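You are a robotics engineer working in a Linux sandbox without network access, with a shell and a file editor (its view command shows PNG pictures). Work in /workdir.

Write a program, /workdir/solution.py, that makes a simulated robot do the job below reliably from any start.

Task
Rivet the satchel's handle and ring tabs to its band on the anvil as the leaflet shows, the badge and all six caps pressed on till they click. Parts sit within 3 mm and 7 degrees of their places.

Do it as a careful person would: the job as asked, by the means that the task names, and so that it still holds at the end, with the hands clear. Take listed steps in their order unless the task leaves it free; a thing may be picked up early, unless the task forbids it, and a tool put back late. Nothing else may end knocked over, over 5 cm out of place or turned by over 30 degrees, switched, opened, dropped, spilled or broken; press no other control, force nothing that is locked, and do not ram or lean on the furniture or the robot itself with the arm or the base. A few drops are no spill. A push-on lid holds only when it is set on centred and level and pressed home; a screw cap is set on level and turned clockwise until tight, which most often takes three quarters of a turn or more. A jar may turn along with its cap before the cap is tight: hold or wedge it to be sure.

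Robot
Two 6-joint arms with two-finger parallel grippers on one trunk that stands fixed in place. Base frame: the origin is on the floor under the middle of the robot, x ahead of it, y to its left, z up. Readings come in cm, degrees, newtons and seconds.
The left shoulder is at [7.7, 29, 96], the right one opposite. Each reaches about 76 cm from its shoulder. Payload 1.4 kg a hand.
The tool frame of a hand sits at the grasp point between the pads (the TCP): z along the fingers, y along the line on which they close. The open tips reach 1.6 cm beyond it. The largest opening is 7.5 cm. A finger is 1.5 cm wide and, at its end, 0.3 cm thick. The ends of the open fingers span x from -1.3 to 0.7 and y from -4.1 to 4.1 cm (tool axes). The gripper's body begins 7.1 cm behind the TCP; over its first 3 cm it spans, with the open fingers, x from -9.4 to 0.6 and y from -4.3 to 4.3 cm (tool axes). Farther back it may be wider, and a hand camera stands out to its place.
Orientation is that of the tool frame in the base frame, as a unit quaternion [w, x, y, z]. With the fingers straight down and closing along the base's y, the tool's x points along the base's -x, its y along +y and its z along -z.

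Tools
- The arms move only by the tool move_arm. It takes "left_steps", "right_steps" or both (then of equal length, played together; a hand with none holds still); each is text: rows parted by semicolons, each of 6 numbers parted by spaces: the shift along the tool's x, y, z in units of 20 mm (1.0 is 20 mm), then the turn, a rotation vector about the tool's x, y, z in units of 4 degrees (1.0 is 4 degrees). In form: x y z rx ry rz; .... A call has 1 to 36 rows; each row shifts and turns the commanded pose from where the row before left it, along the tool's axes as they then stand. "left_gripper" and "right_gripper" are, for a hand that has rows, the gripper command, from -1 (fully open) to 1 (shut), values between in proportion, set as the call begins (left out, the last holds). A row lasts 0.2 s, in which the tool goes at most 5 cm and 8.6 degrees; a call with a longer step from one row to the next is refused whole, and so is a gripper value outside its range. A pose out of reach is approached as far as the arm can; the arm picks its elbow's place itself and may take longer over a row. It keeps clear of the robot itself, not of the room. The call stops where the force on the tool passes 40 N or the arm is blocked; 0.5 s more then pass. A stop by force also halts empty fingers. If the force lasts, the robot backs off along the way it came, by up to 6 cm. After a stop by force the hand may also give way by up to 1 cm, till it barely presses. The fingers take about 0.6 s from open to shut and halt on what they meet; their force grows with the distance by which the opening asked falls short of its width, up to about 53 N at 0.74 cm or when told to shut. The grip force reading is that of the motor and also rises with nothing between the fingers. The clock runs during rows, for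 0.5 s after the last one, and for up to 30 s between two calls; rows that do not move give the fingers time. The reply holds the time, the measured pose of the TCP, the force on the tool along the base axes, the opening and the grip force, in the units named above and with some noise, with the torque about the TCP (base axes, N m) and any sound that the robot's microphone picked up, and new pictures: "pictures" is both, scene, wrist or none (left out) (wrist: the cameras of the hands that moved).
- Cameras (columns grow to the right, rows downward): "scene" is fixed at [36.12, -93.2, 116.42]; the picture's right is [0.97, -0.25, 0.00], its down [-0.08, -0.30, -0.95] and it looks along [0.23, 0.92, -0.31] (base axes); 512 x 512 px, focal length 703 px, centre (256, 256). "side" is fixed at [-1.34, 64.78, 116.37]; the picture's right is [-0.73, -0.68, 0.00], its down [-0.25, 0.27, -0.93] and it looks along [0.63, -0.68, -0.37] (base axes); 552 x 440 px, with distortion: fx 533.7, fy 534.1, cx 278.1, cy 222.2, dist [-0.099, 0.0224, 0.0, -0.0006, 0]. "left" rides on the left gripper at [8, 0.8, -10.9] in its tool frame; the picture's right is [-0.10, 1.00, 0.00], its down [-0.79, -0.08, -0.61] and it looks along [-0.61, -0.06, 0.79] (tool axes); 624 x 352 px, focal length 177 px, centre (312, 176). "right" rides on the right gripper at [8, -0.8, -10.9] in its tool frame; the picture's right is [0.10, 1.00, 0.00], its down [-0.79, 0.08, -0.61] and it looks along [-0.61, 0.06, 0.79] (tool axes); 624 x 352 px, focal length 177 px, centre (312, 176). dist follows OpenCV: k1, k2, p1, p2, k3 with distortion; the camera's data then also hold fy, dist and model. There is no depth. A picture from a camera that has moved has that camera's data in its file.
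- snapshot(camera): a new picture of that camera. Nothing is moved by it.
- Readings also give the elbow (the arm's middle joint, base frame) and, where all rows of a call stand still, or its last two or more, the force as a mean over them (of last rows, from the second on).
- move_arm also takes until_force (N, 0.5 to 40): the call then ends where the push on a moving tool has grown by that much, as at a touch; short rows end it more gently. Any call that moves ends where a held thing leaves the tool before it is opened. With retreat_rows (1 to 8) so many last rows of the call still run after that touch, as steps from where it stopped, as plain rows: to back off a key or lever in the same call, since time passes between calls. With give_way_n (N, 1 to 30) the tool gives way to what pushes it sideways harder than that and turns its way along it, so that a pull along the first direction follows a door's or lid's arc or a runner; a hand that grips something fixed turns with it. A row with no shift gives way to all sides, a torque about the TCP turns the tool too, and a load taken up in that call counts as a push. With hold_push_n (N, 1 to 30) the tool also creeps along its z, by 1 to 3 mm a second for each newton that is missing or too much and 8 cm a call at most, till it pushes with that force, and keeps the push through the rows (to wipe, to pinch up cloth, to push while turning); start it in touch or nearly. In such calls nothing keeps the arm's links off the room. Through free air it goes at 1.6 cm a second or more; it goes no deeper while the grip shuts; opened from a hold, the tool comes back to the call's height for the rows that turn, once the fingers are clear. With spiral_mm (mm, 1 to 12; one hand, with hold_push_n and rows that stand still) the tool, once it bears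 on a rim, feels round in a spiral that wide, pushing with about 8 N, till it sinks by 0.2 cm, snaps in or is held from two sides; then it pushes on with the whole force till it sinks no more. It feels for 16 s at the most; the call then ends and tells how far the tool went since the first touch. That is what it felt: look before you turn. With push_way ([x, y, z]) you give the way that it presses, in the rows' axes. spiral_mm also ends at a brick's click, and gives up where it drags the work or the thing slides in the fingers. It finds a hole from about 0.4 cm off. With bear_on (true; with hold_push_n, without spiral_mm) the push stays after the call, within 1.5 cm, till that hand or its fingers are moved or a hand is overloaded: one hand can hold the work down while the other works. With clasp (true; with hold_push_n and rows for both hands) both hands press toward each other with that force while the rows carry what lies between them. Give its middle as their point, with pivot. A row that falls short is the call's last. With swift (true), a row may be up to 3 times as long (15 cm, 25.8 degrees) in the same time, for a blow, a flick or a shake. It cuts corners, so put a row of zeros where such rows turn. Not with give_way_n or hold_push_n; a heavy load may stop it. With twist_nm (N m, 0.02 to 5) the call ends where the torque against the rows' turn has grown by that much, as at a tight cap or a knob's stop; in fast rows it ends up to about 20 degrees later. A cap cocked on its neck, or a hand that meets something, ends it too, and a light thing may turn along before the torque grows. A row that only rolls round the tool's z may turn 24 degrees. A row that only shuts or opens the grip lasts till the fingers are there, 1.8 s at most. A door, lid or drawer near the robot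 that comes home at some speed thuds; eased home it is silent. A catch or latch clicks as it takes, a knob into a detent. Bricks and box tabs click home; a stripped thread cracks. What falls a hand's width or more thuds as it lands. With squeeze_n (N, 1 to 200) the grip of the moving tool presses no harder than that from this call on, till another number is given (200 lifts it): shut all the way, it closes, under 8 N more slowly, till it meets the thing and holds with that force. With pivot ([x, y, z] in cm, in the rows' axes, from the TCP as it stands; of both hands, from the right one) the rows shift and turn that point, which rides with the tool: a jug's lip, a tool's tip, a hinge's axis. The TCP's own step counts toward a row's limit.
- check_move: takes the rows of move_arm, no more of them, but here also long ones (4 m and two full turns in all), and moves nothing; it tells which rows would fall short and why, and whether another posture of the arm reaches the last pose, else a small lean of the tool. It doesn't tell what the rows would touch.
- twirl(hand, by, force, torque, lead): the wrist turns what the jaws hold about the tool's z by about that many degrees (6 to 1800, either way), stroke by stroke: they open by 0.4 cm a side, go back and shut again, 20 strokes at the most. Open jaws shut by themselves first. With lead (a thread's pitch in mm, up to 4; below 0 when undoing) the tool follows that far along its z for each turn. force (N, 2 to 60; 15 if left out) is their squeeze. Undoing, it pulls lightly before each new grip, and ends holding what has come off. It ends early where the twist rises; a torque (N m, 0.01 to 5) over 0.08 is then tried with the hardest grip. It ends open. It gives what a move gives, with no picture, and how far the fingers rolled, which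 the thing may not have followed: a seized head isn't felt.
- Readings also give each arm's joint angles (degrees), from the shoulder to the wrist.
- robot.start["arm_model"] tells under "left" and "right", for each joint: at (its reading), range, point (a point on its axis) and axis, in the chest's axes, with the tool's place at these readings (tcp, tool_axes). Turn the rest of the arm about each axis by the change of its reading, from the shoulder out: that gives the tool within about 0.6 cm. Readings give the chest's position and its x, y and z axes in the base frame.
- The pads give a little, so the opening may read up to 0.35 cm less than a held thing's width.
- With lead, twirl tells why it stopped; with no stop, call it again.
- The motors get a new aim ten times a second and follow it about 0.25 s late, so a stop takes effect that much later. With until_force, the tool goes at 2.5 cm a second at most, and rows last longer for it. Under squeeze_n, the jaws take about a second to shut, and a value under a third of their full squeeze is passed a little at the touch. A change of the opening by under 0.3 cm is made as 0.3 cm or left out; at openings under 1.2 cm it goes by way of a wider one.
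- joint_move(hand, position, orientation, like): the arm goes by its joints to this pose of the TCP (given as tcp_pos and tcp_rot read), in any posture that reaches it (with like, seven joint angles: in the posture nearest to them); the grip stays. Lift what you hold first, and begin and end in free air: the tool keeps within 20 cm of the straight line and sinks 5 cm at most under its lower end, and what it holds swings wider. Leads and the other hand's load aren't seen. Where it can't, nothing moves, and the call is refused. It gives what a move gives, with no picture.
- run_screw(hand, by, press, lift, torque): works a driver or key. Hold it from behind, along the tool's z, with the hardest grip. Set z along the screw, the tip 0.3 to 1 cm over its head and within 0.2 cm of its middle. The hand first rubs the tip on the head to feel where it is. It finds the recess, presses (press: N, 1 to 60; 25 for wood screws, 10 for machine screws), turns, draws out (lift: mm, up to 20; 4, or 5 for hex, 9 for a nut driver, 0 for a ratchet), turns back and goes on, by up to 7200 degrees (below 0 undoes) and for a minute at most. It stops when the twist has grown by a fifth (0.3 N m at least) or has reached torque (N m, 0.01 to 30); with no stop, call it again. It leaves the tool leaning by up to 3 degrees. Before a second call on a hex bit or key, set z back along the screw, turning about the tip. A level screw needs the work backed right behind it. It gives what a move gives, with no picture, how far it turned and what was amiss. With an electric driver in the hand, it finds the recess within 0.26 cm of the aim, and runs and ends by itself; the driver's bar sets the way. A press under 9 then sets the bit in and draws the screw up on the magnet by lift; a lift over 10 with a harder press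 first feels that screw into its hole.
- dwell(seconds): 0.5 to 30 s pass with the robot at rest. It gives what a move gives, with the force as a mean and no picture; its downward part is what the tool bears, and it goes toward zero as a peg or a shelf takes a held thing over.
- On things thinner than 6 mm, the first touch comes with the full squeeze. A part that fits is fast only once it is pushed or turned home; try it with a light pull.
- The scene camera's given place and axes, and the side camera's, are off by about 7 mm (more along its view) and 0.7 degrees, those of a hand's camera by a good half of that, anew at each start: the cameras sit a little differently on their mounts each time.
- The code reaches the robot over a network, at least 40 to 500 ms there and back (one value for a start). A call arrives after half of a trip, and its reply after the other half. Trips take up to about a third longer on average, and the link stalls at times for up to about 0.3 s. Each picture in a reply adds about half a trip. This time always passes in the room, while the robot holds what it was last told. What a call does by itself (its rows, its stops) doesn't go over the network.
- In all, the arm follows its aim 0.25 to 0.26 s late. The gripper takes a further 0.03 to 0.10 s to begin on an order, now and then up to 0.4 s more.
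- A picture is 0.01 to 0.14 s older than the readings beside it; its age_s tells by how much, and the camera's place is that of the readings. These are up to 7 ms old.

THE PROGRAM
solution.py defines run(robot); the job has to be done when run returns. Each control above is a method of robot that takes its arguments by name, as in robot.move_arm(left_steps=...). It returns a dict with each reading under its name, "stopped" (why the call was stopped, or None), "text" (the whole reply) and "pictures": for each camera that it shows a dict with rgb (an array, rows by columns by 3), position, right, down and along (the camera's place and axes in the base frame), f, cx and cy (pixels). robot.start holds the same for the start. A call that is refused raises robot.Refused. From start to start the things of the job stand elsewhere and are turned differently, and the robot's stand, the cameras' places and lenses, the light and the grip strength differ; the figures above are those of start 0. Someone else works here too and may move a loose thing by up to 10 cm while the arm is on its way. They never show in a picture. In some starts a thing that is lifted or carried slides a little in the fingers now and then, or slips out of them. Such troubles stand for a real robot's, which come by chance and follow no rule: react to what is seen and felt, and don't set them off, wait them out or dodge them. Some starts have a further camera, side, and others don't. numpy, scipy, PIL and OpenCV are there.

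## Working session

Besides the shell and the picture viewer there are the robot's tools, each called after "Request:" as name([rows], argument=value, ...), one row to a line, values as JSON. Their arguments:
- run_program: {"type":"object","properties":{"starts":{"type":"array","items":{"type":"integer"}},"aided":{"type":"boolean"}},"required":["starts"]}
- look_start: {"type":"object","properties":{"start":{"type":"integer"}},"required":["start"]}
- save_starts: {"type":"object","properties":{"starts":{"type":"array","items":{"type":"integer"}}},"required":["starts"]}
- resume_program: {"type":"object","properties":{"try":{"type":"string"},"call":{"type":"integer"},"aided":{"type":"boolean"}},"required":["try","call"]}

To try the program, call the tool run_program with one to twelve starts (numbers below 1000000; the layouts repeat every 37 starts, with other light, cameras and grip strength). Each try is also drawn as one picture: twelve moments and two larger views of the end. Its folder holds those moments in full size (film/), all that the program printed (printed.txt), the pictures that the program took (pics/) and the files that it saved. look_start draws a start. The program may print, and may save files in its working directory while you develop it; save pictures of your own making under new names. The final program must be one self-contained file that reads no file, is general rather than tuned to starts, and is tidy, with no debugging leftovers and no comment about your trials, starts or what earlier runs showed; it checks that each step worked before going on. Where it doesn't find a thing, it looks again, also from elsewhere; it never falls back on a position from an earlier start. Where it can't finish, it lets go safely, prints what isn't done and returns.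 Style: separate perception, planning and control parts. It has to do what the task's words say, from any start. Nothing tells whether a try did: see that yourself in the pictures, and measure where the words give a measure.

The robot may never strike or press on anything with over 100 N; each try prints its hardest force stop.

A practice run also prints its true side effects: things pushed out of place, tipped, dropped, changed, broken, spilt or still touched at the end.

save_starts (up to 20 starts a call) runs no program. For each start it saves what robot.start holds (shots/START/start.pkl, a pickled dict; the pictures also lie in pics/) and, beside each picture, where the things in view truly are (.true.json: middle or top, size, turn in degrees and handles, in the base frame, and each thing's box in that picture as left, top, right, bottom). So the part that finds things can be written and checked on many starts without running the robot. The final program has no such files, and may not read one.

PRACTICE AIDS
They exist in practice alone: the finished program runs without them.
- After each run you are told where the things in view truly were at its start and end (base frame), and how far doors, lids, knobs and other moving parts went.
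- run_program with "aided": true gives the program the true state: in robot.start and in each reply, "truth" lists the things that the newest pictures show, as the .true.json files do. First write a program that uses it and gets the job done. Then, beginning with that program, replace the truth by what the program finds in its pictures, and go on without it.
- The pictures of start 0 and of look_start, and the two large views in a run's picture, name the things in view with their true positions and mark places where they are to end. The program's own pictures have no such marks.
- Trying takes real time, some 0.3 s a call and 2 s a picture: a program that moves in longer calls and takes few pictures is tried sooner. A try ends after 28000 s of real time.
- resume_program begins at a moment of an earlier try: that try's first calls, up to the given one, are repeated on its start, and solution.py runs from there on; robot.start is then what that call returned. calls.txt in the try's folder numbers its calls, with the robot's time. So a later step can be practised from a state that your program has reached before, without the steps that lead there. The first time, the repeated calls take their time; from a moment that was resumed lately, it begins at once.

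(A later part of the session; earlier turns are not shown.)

```bash
cd /workdir && wc -l src/*.py dev/*.py && cat mk.sh && cat src/0*.py src/10_geometry.py src/20_camera.py
```

```text
   169 src/10_geometry.py
   334 src/20_camera.py
   184 src/21_shapes.py
    63 src/22_parts.py
   294 src/23_find.py
    18 src/24_scene.py
    57 src/25_scene.py
   141 src/26_survey.py
   301 src/30_plan.py
   175 src/40_arm.py
   265 src/50_hands.py
   292 src/60_job.py
    57 dev/base.py
    80 dev/cal.py
    48 dev/closeups.py
    19 dev/dbg.py
    40 dev/dims.py
    19 dev/explore.py
    52 dev/harness.py
    21 dev/kin.py
    12 dev/lint.py
    15 dev/mont.py
    68 dev/off.py
   159 dev/old_job.py
    68 dev/old_parts.py
    46 dev/rect.py
    94 dev/sfm.py
     3 dev/sub.py
    11 dev/survey1.py
    16 dev/util.py
    28 dev/x1.py
     7 dev/x2.py
    14 dev/x3.py
    21 dev/x4.py
     9 dev/x5.py
    16 dev/x6.py
    26 dev/x7.py
    72 dev/xlib.py
  3314 total
#!/bin/sh
cd /workdir; cat src/*.py dev/harness.py dev/dbg.py "$@" > solution.py; python3 -m py_compile solution.py
python3 dev/lint.py solution.py
"""Rivets a satchel's handle and ring tabs to its band on the anvil.

The file has four parts: geometry, perception, planning and control; the job at the end ties
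them together. Lengths are in cm, angles in degrees, and poses are 4 x 4 matrices.
"""
import collections
import contextlib
import functools
import heapq
import itertools

import cv2
import numpy as np
from scipy.spatial import ConvexHull
from scipy.spatial.transform import Rotation


class Trouble(Exception):
    """A step did not work, but may when it is tried again."""


# =============================================================================================
# Geometry
# =============================================================================================

X, Y, Z = np.eye(3)


def norm(v):
    return np.linalg.norm(v, axis=-1)


def dot(a, b):
    return np.sum(a * b, -1)


def unit(v):
    return v / np.maximum(norm(v), 1e-12)[..., None]


def wrap(angle, period=360.0):
    return (angle + period / 2) % period - period / 2


def heading(v):
    return np.degrees(np.arctan2(v[1], v[0]))


def angle_between(a, b):
    return np.degrees(np.arctan2(norm(np.cross(a, b)), np.dot(a, b)))


def pose(place=(0, 0, 0), turn=(0, 0, 0)):
    """The pose with this origin and this rotation vector."""
    matrix = np.eye(4)
    matrix[:3, :3] = cv2.Rodrigues(np.radians(np.asarray(turn, float)))[0]
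    matrix[:3, 3] = place
    return matrix


def frame(place, x, y, z):
    matrix = np.eye(4)
    matrix[:3] = np.column_stack([x, y, z, place])
    return matrix


def inverse(matrix):
    result = np.eye(4)
    result[:3, :3] = matrix[:3, :3].T
    result[:3, 3] = -matrix[:3, 3] @ matrix[:3, :3]
    return result


def apply(matrix, points):
    return np.asarray(points) @ matrix[:3, :3].T + matrix[:3, 3]


def turn_of(matrix):
    return Rotation.from_matrix(matrix[..., :3, :3]).as_rotvec(degrees=True)


def tilt_of(matrix):
    return angle_between(matrix[:3, 2], Z)


def shifted(matrix, shift):
    return pose(shift) @ matrix


def nudged(matrix, twist):
    """The pose shifted by twist[:3] and turned about its own origin by twist[3:], in outer axes."""
    result = pose(turn=twist[3:]) @ matrix
    result[:3, 3] = matrix[:3, 3] + twist[:3]
    return result


def twist_between(start, end):
    """The twist that nudges start to end."""
    return np.r_[end[:3, 3] - start[:3, 3], turn_of(end @ inverse(start))]


def levelled(matrix, like):
    """The pose with the height and the tilt of another."""
    return nudged(like, twist_between(like, matrix) * [1, 1, 0, 0, 0, 1])


def pointing(place, yaw, tilt=0.0, lean=0.0):
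    """A tool pose with the fingers down, tilted towards the heading yaw and leaning sideways."""
    return (pose(place, yaw * Z) @ pose(turn=(180 - tilt) * Y) @ pose(turn=lean * X))


class Kinematics:
    """The joints of one arm, as its readings describe them."""

    LIMITS = np.array([[-148, 173], [-88, 118], [14, 175], [-88, 88], [2, 178], [-118, 118]])
    SHOULDER, UPPER_ARM, FOREARM, WRIST, FLANGE = 2.0, 26.4, (24.5, 6.0), 7.4, (4.4, 16.63)

    def __init__(self, hand, chest):
        self.sign = 1 if hand == "right" else -1
        self.base = np.asarray(chest) + [6.0, -30.0 * self.sign, 0]

    def chain(self, joints):
        """The tool's pose, and each joint's axis and a point on it."""
        links = [((0, 0, 0), self.sign * Z, 0), (self.SHOULDER * X, Y, 0),
                 (self.UPPER_ARM * Z, Y, 90), ((self.FOREARM[0], 0, self.FOREARM[1]), Y, 90),
                 (-self.WRIST * Z, -self.sign * X, 90), ((0, 0, 0), -self.sign * Z, 0)]
        link, axes, points = pose(self.base), [], []
        for (offset, axis, zero), angle in zip(links, joints):
            link = link @ pose(offset, axis * (angle - zero))
            axes.append(link[:3, :3] @ axis)
            points.append(link[:3, 3])
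        tool = link @ pose((-self.FLANGE[0], 0, -self.FLANGE[1]), 180 * Y)
        return tool, np.array(axes), np.array(points)

    def tool(self, joints):
        return self.chain(joints)[0]

    def joints(self, tool):
        """The joint angles for one or many tool poses; with the arm stretched out if too far."""
        x, _, z, place = np.moveaxis(tool[..., :3, :], -1, 0)
        wrist = place - self.FLANGE[0] * x - self.FLANGE[1] * z - self.base
        swing = np.arctan2(wrist[..., 1], wrist[..., 0])
        out = np.stack([np.cos(swing), np.sin(swing), 0 * swing], -1)
        pitch = np.arctan2(dot(z, out), z[..., 2]) % (2 * np.pi)
        lean = np.arcsin(np.clip(z[..., 1] * out[..., 0] - z[..., 0] * out[..., 1], -1, 1))
        back = np.cos(pitch)[..., None] * out - np.sin(pitch)[..., None] * Z
        roll = np.arctan2(dot(np.cross(back, x), z), dot(back, x))
        u = dot(wrist, out) - self.SHOULDER - self.WRIST * np.sin(pitch)
        v = wrist[..., 2] - self.WRIST * np.cos(pitch)
        a, b = self.UPPER_ARM, np.hypot(*self.FOREARM)
        bend = np.arccos(np.clip((u * u + v * v - a * a - b * b) / (2 * a * b), -1, 1))
        lift = np.arctan2(u, v) - np.arctan2(b * np.sin(bend), a + b * np.cos(bend))
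        elbow = bend + np.arctan2(self.FOREARM[1], self.FOREARM[0])
        return np.degrees(np.stack([self.sign * swing, lift, elbow, pitch - lift - elbow,
                                    np.pi / 2 - self.sign * lean, self.sign * roll], -1))

    def margins(self, joints):
        """How far each joint is from its limits."""
        return np.minimum(joints - self.LIMITS[:, 0], self.LIMITS[:, 1] - joints)

    def loads(self, joints):
        """The torque of the arm's own weight on each joint, in N m."""
        tool, axes, points = self.chain(joints)
        masses = np.array([0, 1.2, 1.0, 0.45, 0.4, 0.7])
        centres = np.array([points[0], points[1:3].mean(0), points[2:4].mean(0), points[3],
                            points[4], points[4] + 7 * tool[:3, 2]])
        beyond = np.triu(np.ones((6, 6))) * masses
        levers = beyond @ centres - beyond.sum(1)[:, None] * points
        return 0.0981 * (axes[:, 1] * levers[:, 0] - axes[:, 0] * levers[:, 1])


# =============================================================================================
# Perception
# =============================================================================================

TABLE = 74.0
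FINGER_END = 1.6


class Eye:
    """The camera of one hand, and what is known of how its true pose differs from the read one.

    The differences are joint offsets, the joints' sag under the arm's weight, the camera's seat
    on its mount, and a shift of the whole arm.
    """

    SPREAD = np.r_[0.4, 0.8, 0.7, 2, 1.5, 2.5, 0.04, 0.07, 0.3, 0.5, [0.08] * 3, [0.2] * 3, 1, 0.4, 0.4]
    SAG = np.array([0.06, 0.08, 0.3, 0.7])  # degrees per N m

    def __init__(self, hand, start):
        self.hand = hand
        self.kinematics = Kinematics(hand, start["chest position"])
        self.read_mount = inverse(read_tool(start, hand)) @ read_camera(start["pictures"][hand])
        self.grip = inverse(self.read_mount)  # the pose of the fingers in the camera's axes
        self.errors = np.zeros(len(self.SPREAD))
        self.lash = np.zeros(6)  # how far the joints trail their motors at present
        self.white = None

    def bend(self, joints):
        """How far the true joint angles are from the read ones."""
        sag = (self.SAG + self.errors[6:10]) * self.kinematics.loads(joints)[1:5]
        return self.errors[:6] + np.r_[0, sag, 0]

    def seat(self):
        return inverse(self.grip) @ pose(self.errors[10:13], self.errors[13:16])

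    def camera(self, joints, slack=0):
        """The true camera pose, and how it is nudged by each joint and by each of the errors."""
        tool, axes, points = self.kinematics.chain(joints + self.bend(joints) + slack)
        camera = tool @ self.seat()
        by_joint = np.c_[np.radians(np.cross(axes, camera[:3, 3] - points)), axes].T
        by_sag = by_joint[:, 1:5] * self.kinematics.loads(joints)[1:5]
        by_errors = np.c_[by_joint, by_sag, np.kron(np.eye(2), camera[:3, :3]), np.eye(6, 3)]
        return shifted(camera, self.errors[16:]), by_joint, by_errors

    def fingers(self, joints):
        """The true pose of the fingers at these joint readings."""
        tool = self.kinematics.tool(joints + self.bend(joints))
        return shifted(tool @ self.seat() @ self.grip, self.errors[16:])

    def joints_for(self, fingers):
        """The joint readings at which the fingers truly have this pose."""
        tool = shifted(fingers, -self.errors[16:]) @ inverse(self.seat() @ self.grip)
        true = self.kinematics.joints(tool)
        return true - self.bend(true - self.errors[:6])


def read_tool(reply, hand):
    turn = Rotation.from_quat(np.roll(reply[hand + "_tcp_rot"], -1))
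    return pose(reply[hand + "_tcp_pos"], turn.as_rotvec(degrees=True))


def read_camera(picture):
    axes = np.column_stack([picture["right"], picture["down"], picture["along"]])
    return pose(picture["position"], turn_of(axes))


def hull(points):
    return cv2.convexHull(np.asarray(points, np.float32), returnPoints=False)[:, 0]


def fill(mask, outline, value=1):
    corners = np.round(np.clip(outline, -2000, 2000) * 16).astype(np.int32)
    cv2.fillConvexPoly(mask, corners[hull(outline)], value, shift=4)


def finger_solids(opening):
    """The two fingers in the tool frame, each as a stack of convex pieces."""
    # height above the tip, x of the slanted edge, y of the inner and of the outer face
    sections = [(0, -0.52, 0.0, 0.27), (2.64, -2.77, 0.07, 0.75), (5, -5.03, 0.27, 1.74),
                (5.8, -9.4, 0.3, 2.1), (8.7, -9.4, 0.3, 2.5)]
    return [np.array([(x, side * (opening / 2 + y), FINGER_END - height)
                      for height, edge, *faces in pair for x in (edge, 0.7) for y in faces])
            for pair in zip(sections, sections[1:]) for side in (-1, 1)]


class View:
    """One picture of a hand camera, white-balanced on the table."""

    SLACK = np.array([0.07, 0.04, 0.06, 0.06, 0.07, 0.07])  # how far the joints may be from the model

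    def __init__(self, eye, reply):
        picture = reply["pictures"][eye.hand]
        self.eye = eye
        self.focal = picture["f"]
        self.centre = np.array([picture["cx"], picture["cy"]]) - 0.5
        self.opening = reply[eye.hand + "_grip_width"]
        self.joints = eye.kinematics.joints(read_camera(picture) @ inverse(eye.read_mount)) + eye.lash
        self.slack = np.zeros(6)
        self.update()
        self.raw, self.channels = picture["rgb"], {}
        self.clear = self.beside_gripper()
        self.white = self.table_colour()

    def update(self):
        self.camera, self.by_slack, self.by_errors = self.eye.camera(self.joints, self.slack)

    @property
    def fingers(self):
        return self.camera @ self.eye.grip

    def pixels(self, seen):
        """The pixels of points given in the camera's axes."""
        return seen[..., :2] / np.maximum(seen[..., 2:], 0.5) * self.focal + self.centre

    def project(self, points):
        return self.pixels(apply(inverse(self.camera), points))

    def rays(self, pixels):
        flat = (np.asarray(pixels) - self.centre) / self.focal
        return np.concatenate([flat, np.ones_like(flat[..., :1])], -1) @ self.camera[:3, :3].T

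    def on_level(self, pixels, level):
        """The points at this height that the pixels show."""
        rays = self.rays(pixels)
        depth = (level - self.camera[2, 3]) / np.minimum(rays[..., 2:], -1e-3)
        return self.camera[:3, 3] + rays * depth

    def scale(self, points):
        """Pixels per cm at these points."""
        return self.focal / np.maximum((points - self.camera[:3, 3]) @ self.camera[:3, 2], 0.5)

    def beside_gripper(self, margin=2):
        mask = np.zeros(self.raw.shape[:2], np.uint8)
        body = np.array(list(itertools.product((-9.4, 0.7), (-4.6, 4.6), (-6.8, -10.0))))
        for solid in finger_solids(self.opening) + [body]:
            fill(mask, self.pixels(apply(self.eye.grip, solid)))
        return 1 - cv2.dilate(mask, np.ones((2 * margin + 1,) * 2, np.uint8))

    def table_colour(self):
        """The commonest greyish colour where the table should be."""
        rows, columns = np.nonzero(self.clear[::4, ::4])
        spots = self.on_level(np.c_[columns, rows] * 4.0, TABLE)
        colours = self.raw[rows * 4, columns * 4].astype(np.float32) + 1
        tint = np.log(colours[:, 2] / colours[:, 0])
        keep = ((abs(spots[:, 0] - 45) < 22) & (abs(spots[:, 1] - 5) < 35) & (abs(tint - 0.12) < 0.2)
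                & (colours[:, 1] > 55))
        if keep.sum() < 50:
            return np.full(3, 130, np.float32) if self.eye.white is None else self.eye.white
        self.eye.white = np.median(colours[keep], 0)
        return self.eye.white

    def channel(self, name):
        """The picture as "grey", "red", "gold" or "brass"; the table is 1 or 0. Gold tells the
        metal from leather best, and brass puts its outline most truly."""
        if name not in self.channels:
            red, green, blue = (self.raw / self.white).transpose(2, 0, 1)
            if name == "grey":
                image = (red + green + blue) / 3
            elif name == "red":
                image = (red - green) / (red + green + 0.15)
            elif name == "gold":
                image = 2 * ((green - blue) / (green + blue + 0.15) - 1.2 * self.channel("red"))
            else:
                image = (1.5 * green - 0.5 * red - blue) / (self.channel("grey") + 0.25)
            self.channels[name] = image
        return self.channels[name]

    def values(self, name, pixels):
        """The values of a channel, or the "rgb" colours, at these pixels."""
        return sample(self.raw, pixels) / self.white if name == "rgb" else sample(self.channel(name), pixels)

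    def shows(self, points):
        return sample(self.clear, self.project(points), cv2.INTER_NEAREST) > 0


def sample(image, pixels, method=cv2.INTER_LINEAR):
    """The image's values at pixels of any array shape; zero outside it."""
    flat = np.asarray(pixels, np.float32).reshape(-1, 2)
    padded = np.resize(flat, (len(flat) // 512 + 1, 512, 2)) if len(flat) else np.zeros((1, 1, 2), np.float32)
    values = cv2.remap(image, padded, None, method).reshape(-1, *image.shape[2:])
    return values[:len(flat)].reshape(np.shape(pixels)[:-1] + image.shape[2:])


class Body:
    """A rigid thing: its shape, its pose, and how far that may be from a first guess."""

    def __init__(self, shape, guess, spread=(0,) * 6):
        self.shape = shape
        self.pose = guess.copy()
        self.holder = None  # the eye of the hand that holds it; the pose is then in the tool frame
        self.berth = None  # where it last stood as a loose part
        self.examined = False
        self.expect(spread)

    def expect(self, spread):
        self.guess, self.spread = self.pose.copy(), np.maximum(spread, 1e-4)

    @property
    def place(self):
        return self.pose[:3, 3]


class Sighting:
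    """Where points of a body were found in a view, each measured along one picture direction;
    the noise of those that were not found is infinite."""

    def __init__(self, view, body, points, directions, pixels, noise):
        self.view, self.body, self.points, self.directions = view, body, points, directions
        self.offsets = np.sum(directions * pixels, 1)
        self.noise = np.broadcast_to(noise, len(points))

    def linearise(self):
        """The misfit in pixels and its slopes by nudges of the camera and of the body."""
        view, body = self.view, self.body
        outer = view.fingers if body.holder is view.eye else np.eye(4)
        world = apply(outer @ body.pose, self.points)
        seen = apply(inverse(view.camera), world)
        misfit = np.sum(self.directions * view.pixels(seen), 1) - self.offsets
        depth = np.maximum(seen[:, 2:], 0.5)
        along = -np.sum(self.directions * seen[:, :2], 1, keepdims=True) / depth
        slope = (np.c_[self.directions, along] * view.focal / depth) @ view.camera[:3, :3].T
        by_camera = -np.c_[slope, np.radians(np.cross(world - view.camera[:3, 3], slope))]
        slope = slope @ outer[:3, :3]
        by_body = np.c_[slope, np.radians(np.cross(self.points @ body.pose[:3, :3].T, slope))]
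        return misfit, by_camera * (body.holder is not view.eye), by_body

    def hits(self):
        """Which of the points were found where the body's pose puts them."""
        return np.isfinite(self.noise) & (abs(self.linearise()[0]) < 1)


def adjust(sightings, bodies=(), views=(), eyes=(), tolerance=1.0, rounds=2):
    """Moves the given bodies, views and eyes to fit the sightings; returns the covariances."""
    slots, size = {}, 0
    for item in (*bodies, *views, *eyes):
        width = len(Eye.SPREAD) if item in eyes else 6
        slots[item], size = np.arange(size, size + width), size + width
    for _ in range(rounds):
        weights = np.concatenate([b.spread for b in bodies] + [View.SLACK] * len(views)
                                 + [Eye.SPREAD] * len(eyes)) ** -2.0
        gradient = weights * np.concatenate([twist_between(b.guess, b.pose) for b in bodies]
                                            + [v.slack for v in views] + [e.errors for e in eyes])
        normal = np.diag(weights)
        for sighting in sightings:
            view = sighting.view
            misfit, by_camera, by_body = sighting.linearise()
            blocks = [(slots[item], slope) for item, slope in (
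                (sighting.body, by_body), (view, by_camera @ view.by_slack),
                (view.eye, by_camera @ view.by_errors)) if item in slots]
            if blocks:
                index, slope = np.concatenate([b[0] for b in blocks]), np.hstack([b[1] for b in blocks])
                weight = sighting.noise ** -2.0 / (1 + (misfit / tolerance) ** 2)
                normal[np.ix_(index, index)] += slope.T @ (slope * weight[:, None])
                gradient[index] += slope.T @ (weight * misfit)
        covariance = np.linalg.inv(normal)
        step = -covariance @ gradient
        for body in bodies:
            body.pose = nudged(body.pose, step[slots[body]])
        for eye in eyes:
            eye.errors = eye.errors + step[slots[eye]]
        for view in views:
            view.slack = view.slack + step[slots[view]]
            view.update()
    return {item: covariance[np.ix_(slot, slot)] for item, slot in slots.items()}


def gold_spots(view):
    """The middles of the gold patches that are about as big as a post or a cap."""
    gold = cv2.GaussianBlur(view.channel("gold"), (0, 0), 0.9)
    count, labels, boxes, _ = cv2.connectedComponentsWithStats((gold > 0.14).astype(np.uint8))
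    spots = []
    for label in range(1, count):
        left, top, width, height, area = boxes[label]
        if area < 5 or max(width, height) > 60 or min(left, top) < 2:
            continue
        window = np.s_[top - 2:top + height + 2, left - 2:left + width + 2]
        if view.clear[window].shape != (height + 4, width + 4) or not view.clear[window].all():
            continue
        patch = gold[window] * (labels[window] == label)
        weight = np.clip(patch / patch.max() * 2.5 - 0.5, 0, 1)
        rows, columns = np.indices(weight.shape)
        pixel = np.array([np.sum(weight * columns), np.sum(weight * rows)]) / weight.sum()
        pixel += [left - 2, top - 2]
        place = view.on_level(pixel, TABLE + 0.5)
        area = weight.sum() / view.scale(place) ** 2 / norm(view.rays(pixel))
        if patch.max() > 0.2 and 0.35 < area < 2.0 and 12 < place[0] < 82 and abs(place[1]) < 60:
            spots.append(pixel)
    return np.reshape(spots, (-1, 2))


def match_patterns(seen, known, reach):
    """Pairs points of two plane patterns that differ by a small shift, turn and scale."""
    seen, known = seen[:, 0] + 1j * seen[:, 1], known[:, 0] + 1j * known[:, 1]
    best, pairs = 0, []
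    for a, b in zip(*np.nonzero(abs(seen[:, None] - known) < reach)):
        for scale, turn in itertools.product((0.92, 1, 1.08), np.radians(np.linspace(-1.2, 1.2, 7) * reach)):
            gaps = abs(((seen - seen[a]) * scale * np.exp(1j * turn) + known[b])[:, None] - known)
            score = np.exp(-(gaps.min(1) / 1.2) ** 2).sum()
            if score > best:
                best = score
                pairs = [(i, j) for i, j in enumerate(gaps.argmin(1))
                         if gaps[i, j] < 1.5 and gaps[:, j].argmin() == i]
    return pairs if len(pairs) >= 3 else []


def calibrate_on_spots(views):
    """Finds the eyes' errors from how the small gold parts line up between views."""
    def sight(view, body, pixel):
        return Sighting(view, body, np.zeros((2, 3)), np.eye(2), np.array([pixel] * 2), 0.5)

    marks, sightings, done = [], [], []
    for view in views:
        view.update()
        pixels = gold_spots(view)
        known = sum(other.eye is view.eye for other in done)
        done.append(view)
        eyes = list({other.eye: 0 for other in done})
        pairs = []
        if marks and len(pixels):
            pairs = match_patterns(view.on_level(pixels, TABLE + 0.5), np.array([m.place for m in marks]),
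                                   8.0 if known < 2 else 3.0)
        if pairs:
            adjust(sightings + [sight(view, marks[j], pixels[i]) for i, j in pairs], marks, done, eyes, 4.0, 4)
        for pixel in pixels:
            gaps = [norm(view.project(mark.place) - pixel) for mark in marks]
            if not gaps or min(gaps) > 3 + 0.4 * view.scale(view.on_level(pixel, TABLE)):
                marks.append(Body(None, pose(view.on_level(pixel, TABLE + 0.45)), (5, 5, 0.3, 0, 0, 0)))
                gaps.append(0)
            sightings.append(sight(view, marks[np.argmin(gaps)], pixel))
        adjust(sightings, marks, done, eyes, 1.0, 2)
    adjust(sightings, marks, done, eyes, 0.7, 4)
    return marks, sightingscat: 'src/0*.py': No such file or directory
```

```bash
cd /workdir && cat src/21_shapes.py src/22_parts.py
```

```text
LIGHT, DARK, GOLD, RED, ANY = ("grey", 1), ("grey", -1), ("brass", 1), ("red", 1), ("rgb", 0)


class Piece:
    """A convex piece of a shape. Its look names a channel and whether it is high (1), low (-1)
    or just different (0) inside the outline; a piece with no look only hides things."""

    def __init__(self, corners, look=None, solid=True):
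        self.corners, self.look = np.array(corners, float), look
        self.planes = np.unique(ConvexHull(self.corners).equations.round(6), axis=0) if solid else None

    def crossed(self, origin, points, margin):
        """How far along each sight line (1 is at the point) it enters the piece; inf if never."""
        gap = -(self.planes[:, :3] @ origin + self.planes[:, 3] - margin)
        rate = (points - origin) @ self.planes[:, :3].T
        share = gap / np.where(abs(rate) < 1e-9, 1e-9, rate)
        enter = np.where(rate <= -1e-9, share, 0).max(1)
        return np.where(enter < np.where(rate > -1e-9, share, np.inf).min(1), enter, np.inf)


def prism(outline, *levels):
    return np.vstack([np.c_[outline, np.full(len(outline), level)] for level in levels])


def circle(radius, x=0.0, y=0.0, count=16):
    angles = np.arange(count) * 2 * np.pi / count
    return np.c_[np.cos(angles), np.sin(angles)] * radius + [x, y]


def rectangle(half_length, half_width, corner=0.0):
    signs = np.array([(1, 1), (-1, 1), (-1, -1), (1, -1)])
    centres = signs * [half_length - corner, half_width - corner]
    return np.vstack([circle(corner, *centre, count=16 if corner else 1) for centre in centres])


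def turned(*profile):
    """The corners of a round piece, from (radius, height) pairs."""
    return np.vstack([prism(circle(radius), level) for radius, level in profile])


def outer_frame(view, body):
    return view.fingers @ body.pose if body.holder is view.eye else body.pose


def hidden(view, points, blockers, margin=0.0):
    """Which of the points lie behind one of the bodies."""
    result, origin = np.zeros(len(points), bool), view.camera[:3, 3]
    for blocker in blockers:
        if blocker.holder in (None, view.eye):
            inward = inverse(outer_frame(view, blocker))
            start, ends = apply(inward, origin), apply(inward, points)
            miss = norm(np.cross(unit(ends - start), blocker.shape.middle - start))
            if miss.min() < blocker.shape.radius + margin:
                for piece in blocker.shape.solids:
                    result |= piece.crossed(start, ends, margin) < 1
    return result


def outline_samples(view, body, blockers=(), spacing=2.0):
    """Yields each look with the visible points of its outlines, their pixels and outward normals."""
    placed = outer_frame(view, body)
    to_camera = inverse(view.camera) @ placed
    origin = inverse(to_camera)[:3, 3]
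    margin = 1.0 / view.scale(placed[:3, 3])
    blockers = [blocker for blocker in blockers if blocker is not body]
    for piece in body.shape.pieces:
        seen = apply(to_camera, piece.corners)
        if piece.look is None or seen[:, 2].min() < 1.5:
            continue
        order = hull(view.pixels(seen))
        corners, seen = piece.corners[order], seen[order]
        sides = np.roll(view.pixels(seen), -1, 0) - view.pixels(seen)
        lengths = np.maximum(norm(sides), 1e-6)
        count = int(np.clip(lengths.sum() / spacing, 10, 700))
        run = (np.arange(count) + 0.5) / count * lengths.sum()
        side = np.searchsorted(np.cumsum(lengths), run)
        after = (side + 1) % len(corners)
        share = 1 - (np.cumsum(lengths)[side] - run) / lengths[side]
        share = share * seen[side, 2] / (share * seen[side, 2] + (1 - share) * seen[after, 2])
        points = corners[side] + share[:, None] * (corners[after] - corners[side])
        normals = unit(sides[side])[:, ::-1] * [1, -1]
        pixels = view.pixels(apply(to_camera, points))
        keep = np.all([sample(view.clear, pixels + step * normals, cv2.INTER_NEAREST) for step in (-2, 2)], 0)
        if piece.look == GOLD and norm(placed[:3, 3] - view.fingers[:3, 3]) < 6:
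            hand = Body(gripper(round(view.opening, 1), False), view.fingers)
            beside = (pixels + step * normals for step in (-0.5, 1.8))
            depths = apply(to_camera, points)[:, 2:] + 0.3
            keep = ~np.any([hidden(view, view.camera[:3, 3] + view.rays(spots) * depths, [hand], 0.03)
                            for spots in beside], 0)
        for other in body.shape.solids:
            if other is not piece and keep.any():
                if other.look == piece.look and piece.planes is not None:
                    keep &= np.isinf(other.crossed(origin, points, 0.5 * margin))
                else:
                    keep &= other.crossed(origin, points, -0.02) > 0.995
        if keep.any():
            nearer = points + 0.4 * unit(origin - points)
            keep &= ~hidden(view, apply(placed, nearer), blockers, min(margin, 0.12))
        if keep.any():
            yield piece.look, points[keep], pixels[keep], normals[keep]


def contrast(look, inside, outside):
    """How strongly pairs of samples of a channel show an outline with this look."""
    sign = look[1]
    return np.maximum(sign * (inside - outside), 0) if sign else norm(inside - outside) / np.sqrt(3)


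def trace(view, body, reach=2.0, blockers=(), noise=0.6):
    """Finds the body's outlines within about reach pixels of where its pose puts them."""
    steps = np.arange(-np.ceil(reach + 2.5), np.ceil(reach + 2.5) + 0.1, 0.5)
    found = [(np.zeros((0, 3)), np.zeros((0, 2)), np.zeros((0, 2)), np.zeros(0))]
    for look, points, pixels, normals in outline_samples(view, body, blockers):
        spots = pixels[:, None] + steps[:, None] * normals[:, None]
        sideways = normals[:, None, ::-1] * [0.7, -0.7]
        profile = sum(view.values(look[0], spots + k * sideways) for k in (-1, 0, 1)) / 3
        change = contrast(look, profile[:, :-3], profile[:, 3:])
        offsets = (steps[:-3] + steps[3:]) / 2
        peak = np.argmax(change * np.exp(-0.5 * (offsets / reach) ** 2) * (abs(offsets) <= reach + 0.5), 1)
        near = abs(offsets - offsets[peak, None]) <= 1.6
        strength = np.max(change * near, 1) + 1e-6
        weight = np.maximum(change - 0.5 * strength[:, None], 0) * near + 1e-9
        shift = weight @ offsets / weight.sum(1)
        found.append((points, normals, pixels + shift[:, None] * normals,
                      np.where(strength > 0.04, noise * np.hypot(1, 0.08 / strength), np.inf)))
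    return Sighting(view, body, *map(np.concatenate, zip(*found)))


def match_of(sightings):
    """The share of the outlines that was found where the body's pose puts them."""
    return sum(sighting.hits().sum() for sighting in sightings) / max(sum(len(s.points) for s in sightings), 8)


def least_match(sightings, body):
    """As match_of, but of the outlines that fix the body along its x or its y, whichever do worse."""
    weights = np.vstack([(sighting.linearise()[2][:, :3] @ body.pose[:3, :2]) ** 2 for sighting in sightings])
    hits = np.concatenate([sighting.hits() for sighting in sightings])
    return np.min(hits @ weights / np.maximum(weights.sum(0), 1e-9))


def edge_points(corners, spacing=0.3):
    """Points along the edges of a convex piece."""
    solid = ConvexHull(corners)
    points = [corners[solid.vertices]]
    for face, (triangle, neighbours) in enumerate(zip(solid.simplices, solid.neighbors)):
        for opposite, other in enumerate(neighbours):
            if face < other and solid.equations[face, :3] @ solid.equations[other, :3] < 0.999:
                start, end = corners[np.delete(triangle, opposite)]
                points.append(np.linspace(start, end, int(norm(end - start) / spacing) + 2)[1:-1])
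    points = np.vstack(points)
    return points[np.unique((points / (0.7 * spacing)).round(), axis=0, return_index=True)[1]]


class Shape:
    """The convex pieces of a kind of thing, in its own frame."""

    def __init__(self, name, pieces):
        self.name, self.pieces = name, pieces
        self.solids = [piece for piece in pieces if piece.planes is not None]
        self.corners = np.vstack([piece.corners for piece in pieces])
        self.outermost = self.corners[ConvexHull(self.corners).vertices]
        self.middle = (self.corners.min(0) + self.corners.max(0)) / 2
        self.radius = norm(self.corners - self.middle).max()
        self.edges = np.vstack([edge_points(piece.corners) for piece in self.solids])

    def distance(self, points):
        """Roughly how far the nearest of the points is from the shape; below zero inside it."""
        points = points[np.all((points > self.corners.min(0) - 1.5) & (points < self.corners.max(0) + 1.5), 1)]
        return min((points @ piece.planes[:, :3].T + piece.planes[:, 3]).max(1).min(initial=1.5)
                   for piece in self.solids)


def holes(places, radius, level, look):
    return [Piece(prism(circle(radius, x), level), look, solid=False) for x in places]


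def tube(path, radii, look):
    """A bent tube along a path in the x-z plane."""
    normals = unit(np.gradient(path, axis=0, edge_order=2)) @ [[0, 0, 1], [-1, 0, 0]]
    rings = [(x, 0, z) + circle(radius, count=12) @ [Y, normal]
             for (x, z), normal, radius in zip(path, normals, radii)]
    return [Piece(np.vstack(pair), look) for pair in zip(rings, rings[1:])]


# The things of the job, each with its origin in the middle of its underside.
POST_PLACES = np.array([-12.1, -9.6, -7.5, 7.5, 9.6, 12.1])  # along the anvil
ANVIL_PLATE, ANVIL_TOP, BLOCK_TOP, RACK_TOP, STAND_TOP = 0.8, 2.6, 1.2, 2.0, 1.4
DIMPLE_DEPTH, POST_HEAD, POST_LENGTH, PIN_LENGTH = 0.2, 0.15, 1.55, 0.3
STRIP_THICKNESS, BAND_THICKNESS, FOOT_THICKNESS = 0.15, 0.3, 0.35
RING = 1.58  # from a tab's hole, which is its origin, to its ring

ANVIL = Shape("anvil", [
    Piece(prism(rectangle(14.87, 3.19, 0.1), 0, 0.6), DARK),
    Piece(prism(rectangle(14.09, 1.12), 0.6, 2.5)),
    Piece(prism(rectangle(14.09, 1.12, 0.15), 2.5), LIGHT, solid=False),
    *(Piece(prism(circle(0.36, x, y), 0.9), LIGHT, solid=False) for x in (-13.6, 13.6) for y in (-2.2, 2.2))])
BLOCK = Shape("rivet block", [Piece(prism(rectangle(6, 8, 0.2), 0, BLOCK_TOP), RED)])
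RACK = Shape("rack", [
    Piece(prism(rectangle(8.9, 6.5), 0, 0.55), RED),
    *(Piece(prism(rectangle(0.45, 6.2) + (x, 0), 0.55, RACK_TOP), ANY) for x in (-5.55, 5.55))])
STAND = Shape("badge stand", [
    Piece(prism(rectangle(2.41, 1.81), 0, 0.37), RED), Piece(prism(rectangle(0.6, 0.5), 0.37, STAND_TOP))])
STRIP = Shape("strip", [
    Piece(prism(rectangle(13.4, 1.39, 0.6), 0, STRIP_THICKNESS), ANY),
    *holes(POST_PLACES, 0.285, STRIP_THICKNESS, ANY)])
BAND = Shape("band", [
    Piece(prism(rectangle(14.2, 2.03, 1.05), 0, BAND_THICKNESS), RED),
    *holes(POST_PLACES, 0.28, BAND_THICKNESS, DARK), *holes((-1.1, 1.1), 0.2, BAND_THICKNESS, DARK)])
BADGE = Shape("badge", [
    Piece(np.vstack([prism(circle(1, count=24) * (1.98, 0.89), 0, 0.38), prism(circle(1, count=24) * (1.7, 0.7), 0.55)])),
    Piece(prism(circle(1, count=4) * (1.33, 0.525), 0.56), DARK, solid=False),
    *(Piece(prism(circle(0.12, x, count=6), -PIN_LENGTH, 0)) for x in (-1.1, 1.1))])
POST = Shape("post", [
    Piece(turned((0.53, 0), (0.53, POST_HEAD)), GOLD),
    Piece(turned((0.18, 0.05), (0.18, 1.36), (0.11, POST_LENGTH)), GOLD)])
CAP = Shape("cap", [Piece(turned((0.57, 0), (0.57, 0.65), (0.48, 0.8), (0.3, 0.89), (0.05, 0.93)), GOLD)])
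ROUND = (POST, CAP)


def handle_pieces():
    run = np.linspace(-1, 1, 15)
    swell = np.cos(run * np.pi / 2)
    path = np.c_[6.26 * run + 0.49 * np.sin(run * np.pi), 4.46 * swell]
    feet = [Piece(prism(rectangle(2.49, 1.17, 0.6) + (x, 0), 0, FOOT_THICKNESS), DARK) for x in (-8.09, 8.09)]
    return [*feet, *holes(POST_PLACES[1:5], 0.28, FOOT_THICKNESS, ANY), *tube(path, 0.475 + 0.385 * swell, DARK)]


def tab_pieces():
    bow = np.radians(np.linspace(0, 180, 9))
    path = np.vstack([(1.33, 0.41), np.c_[1.33 * np.cos(bow), 1.53 + 1.3 * np.sin(bow)], (-1.33, 0.41)])
    ring = [Piece(apply(pose(RING * X, 90 * Z), piece.corners), GOLD) for piece in tube(path, [0.17] * 11, GOLD)]
    roll = Piece(apply(pose((RING, 0, 0.43), 90 * X), prism(circle(0.43), -1, 1)), DARK)
    plate = Piece(prism(rectangle(1.26, 1.0, 0.4) + (0.34, 0), 0, FOOT_THICKNESS), DARK)
    return [plate, *holes([0], 0.28, FOOT_THICKNESS, ANY), roll, *ring]


HANDLE, TAB = Shape("handle", handle_pieces()), Shape("ring tab", tab_pieces())


@functools.cache
def gripper(opening, with_camera=True):
    """The gripper in the tool frame."""
    body = list(itertools.product((-9.4, 1.0), (-4.6, 4.6), (-7.1, -16)))
    camera = list(itertools.product((7.6, 10.0), (-2.0, 2.0), (-10.4, -13.6)))
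    return Shape("gripper", [Piece(corners) for corners in finger_solids(opening) + [body] + [camera] * with_camera])
```

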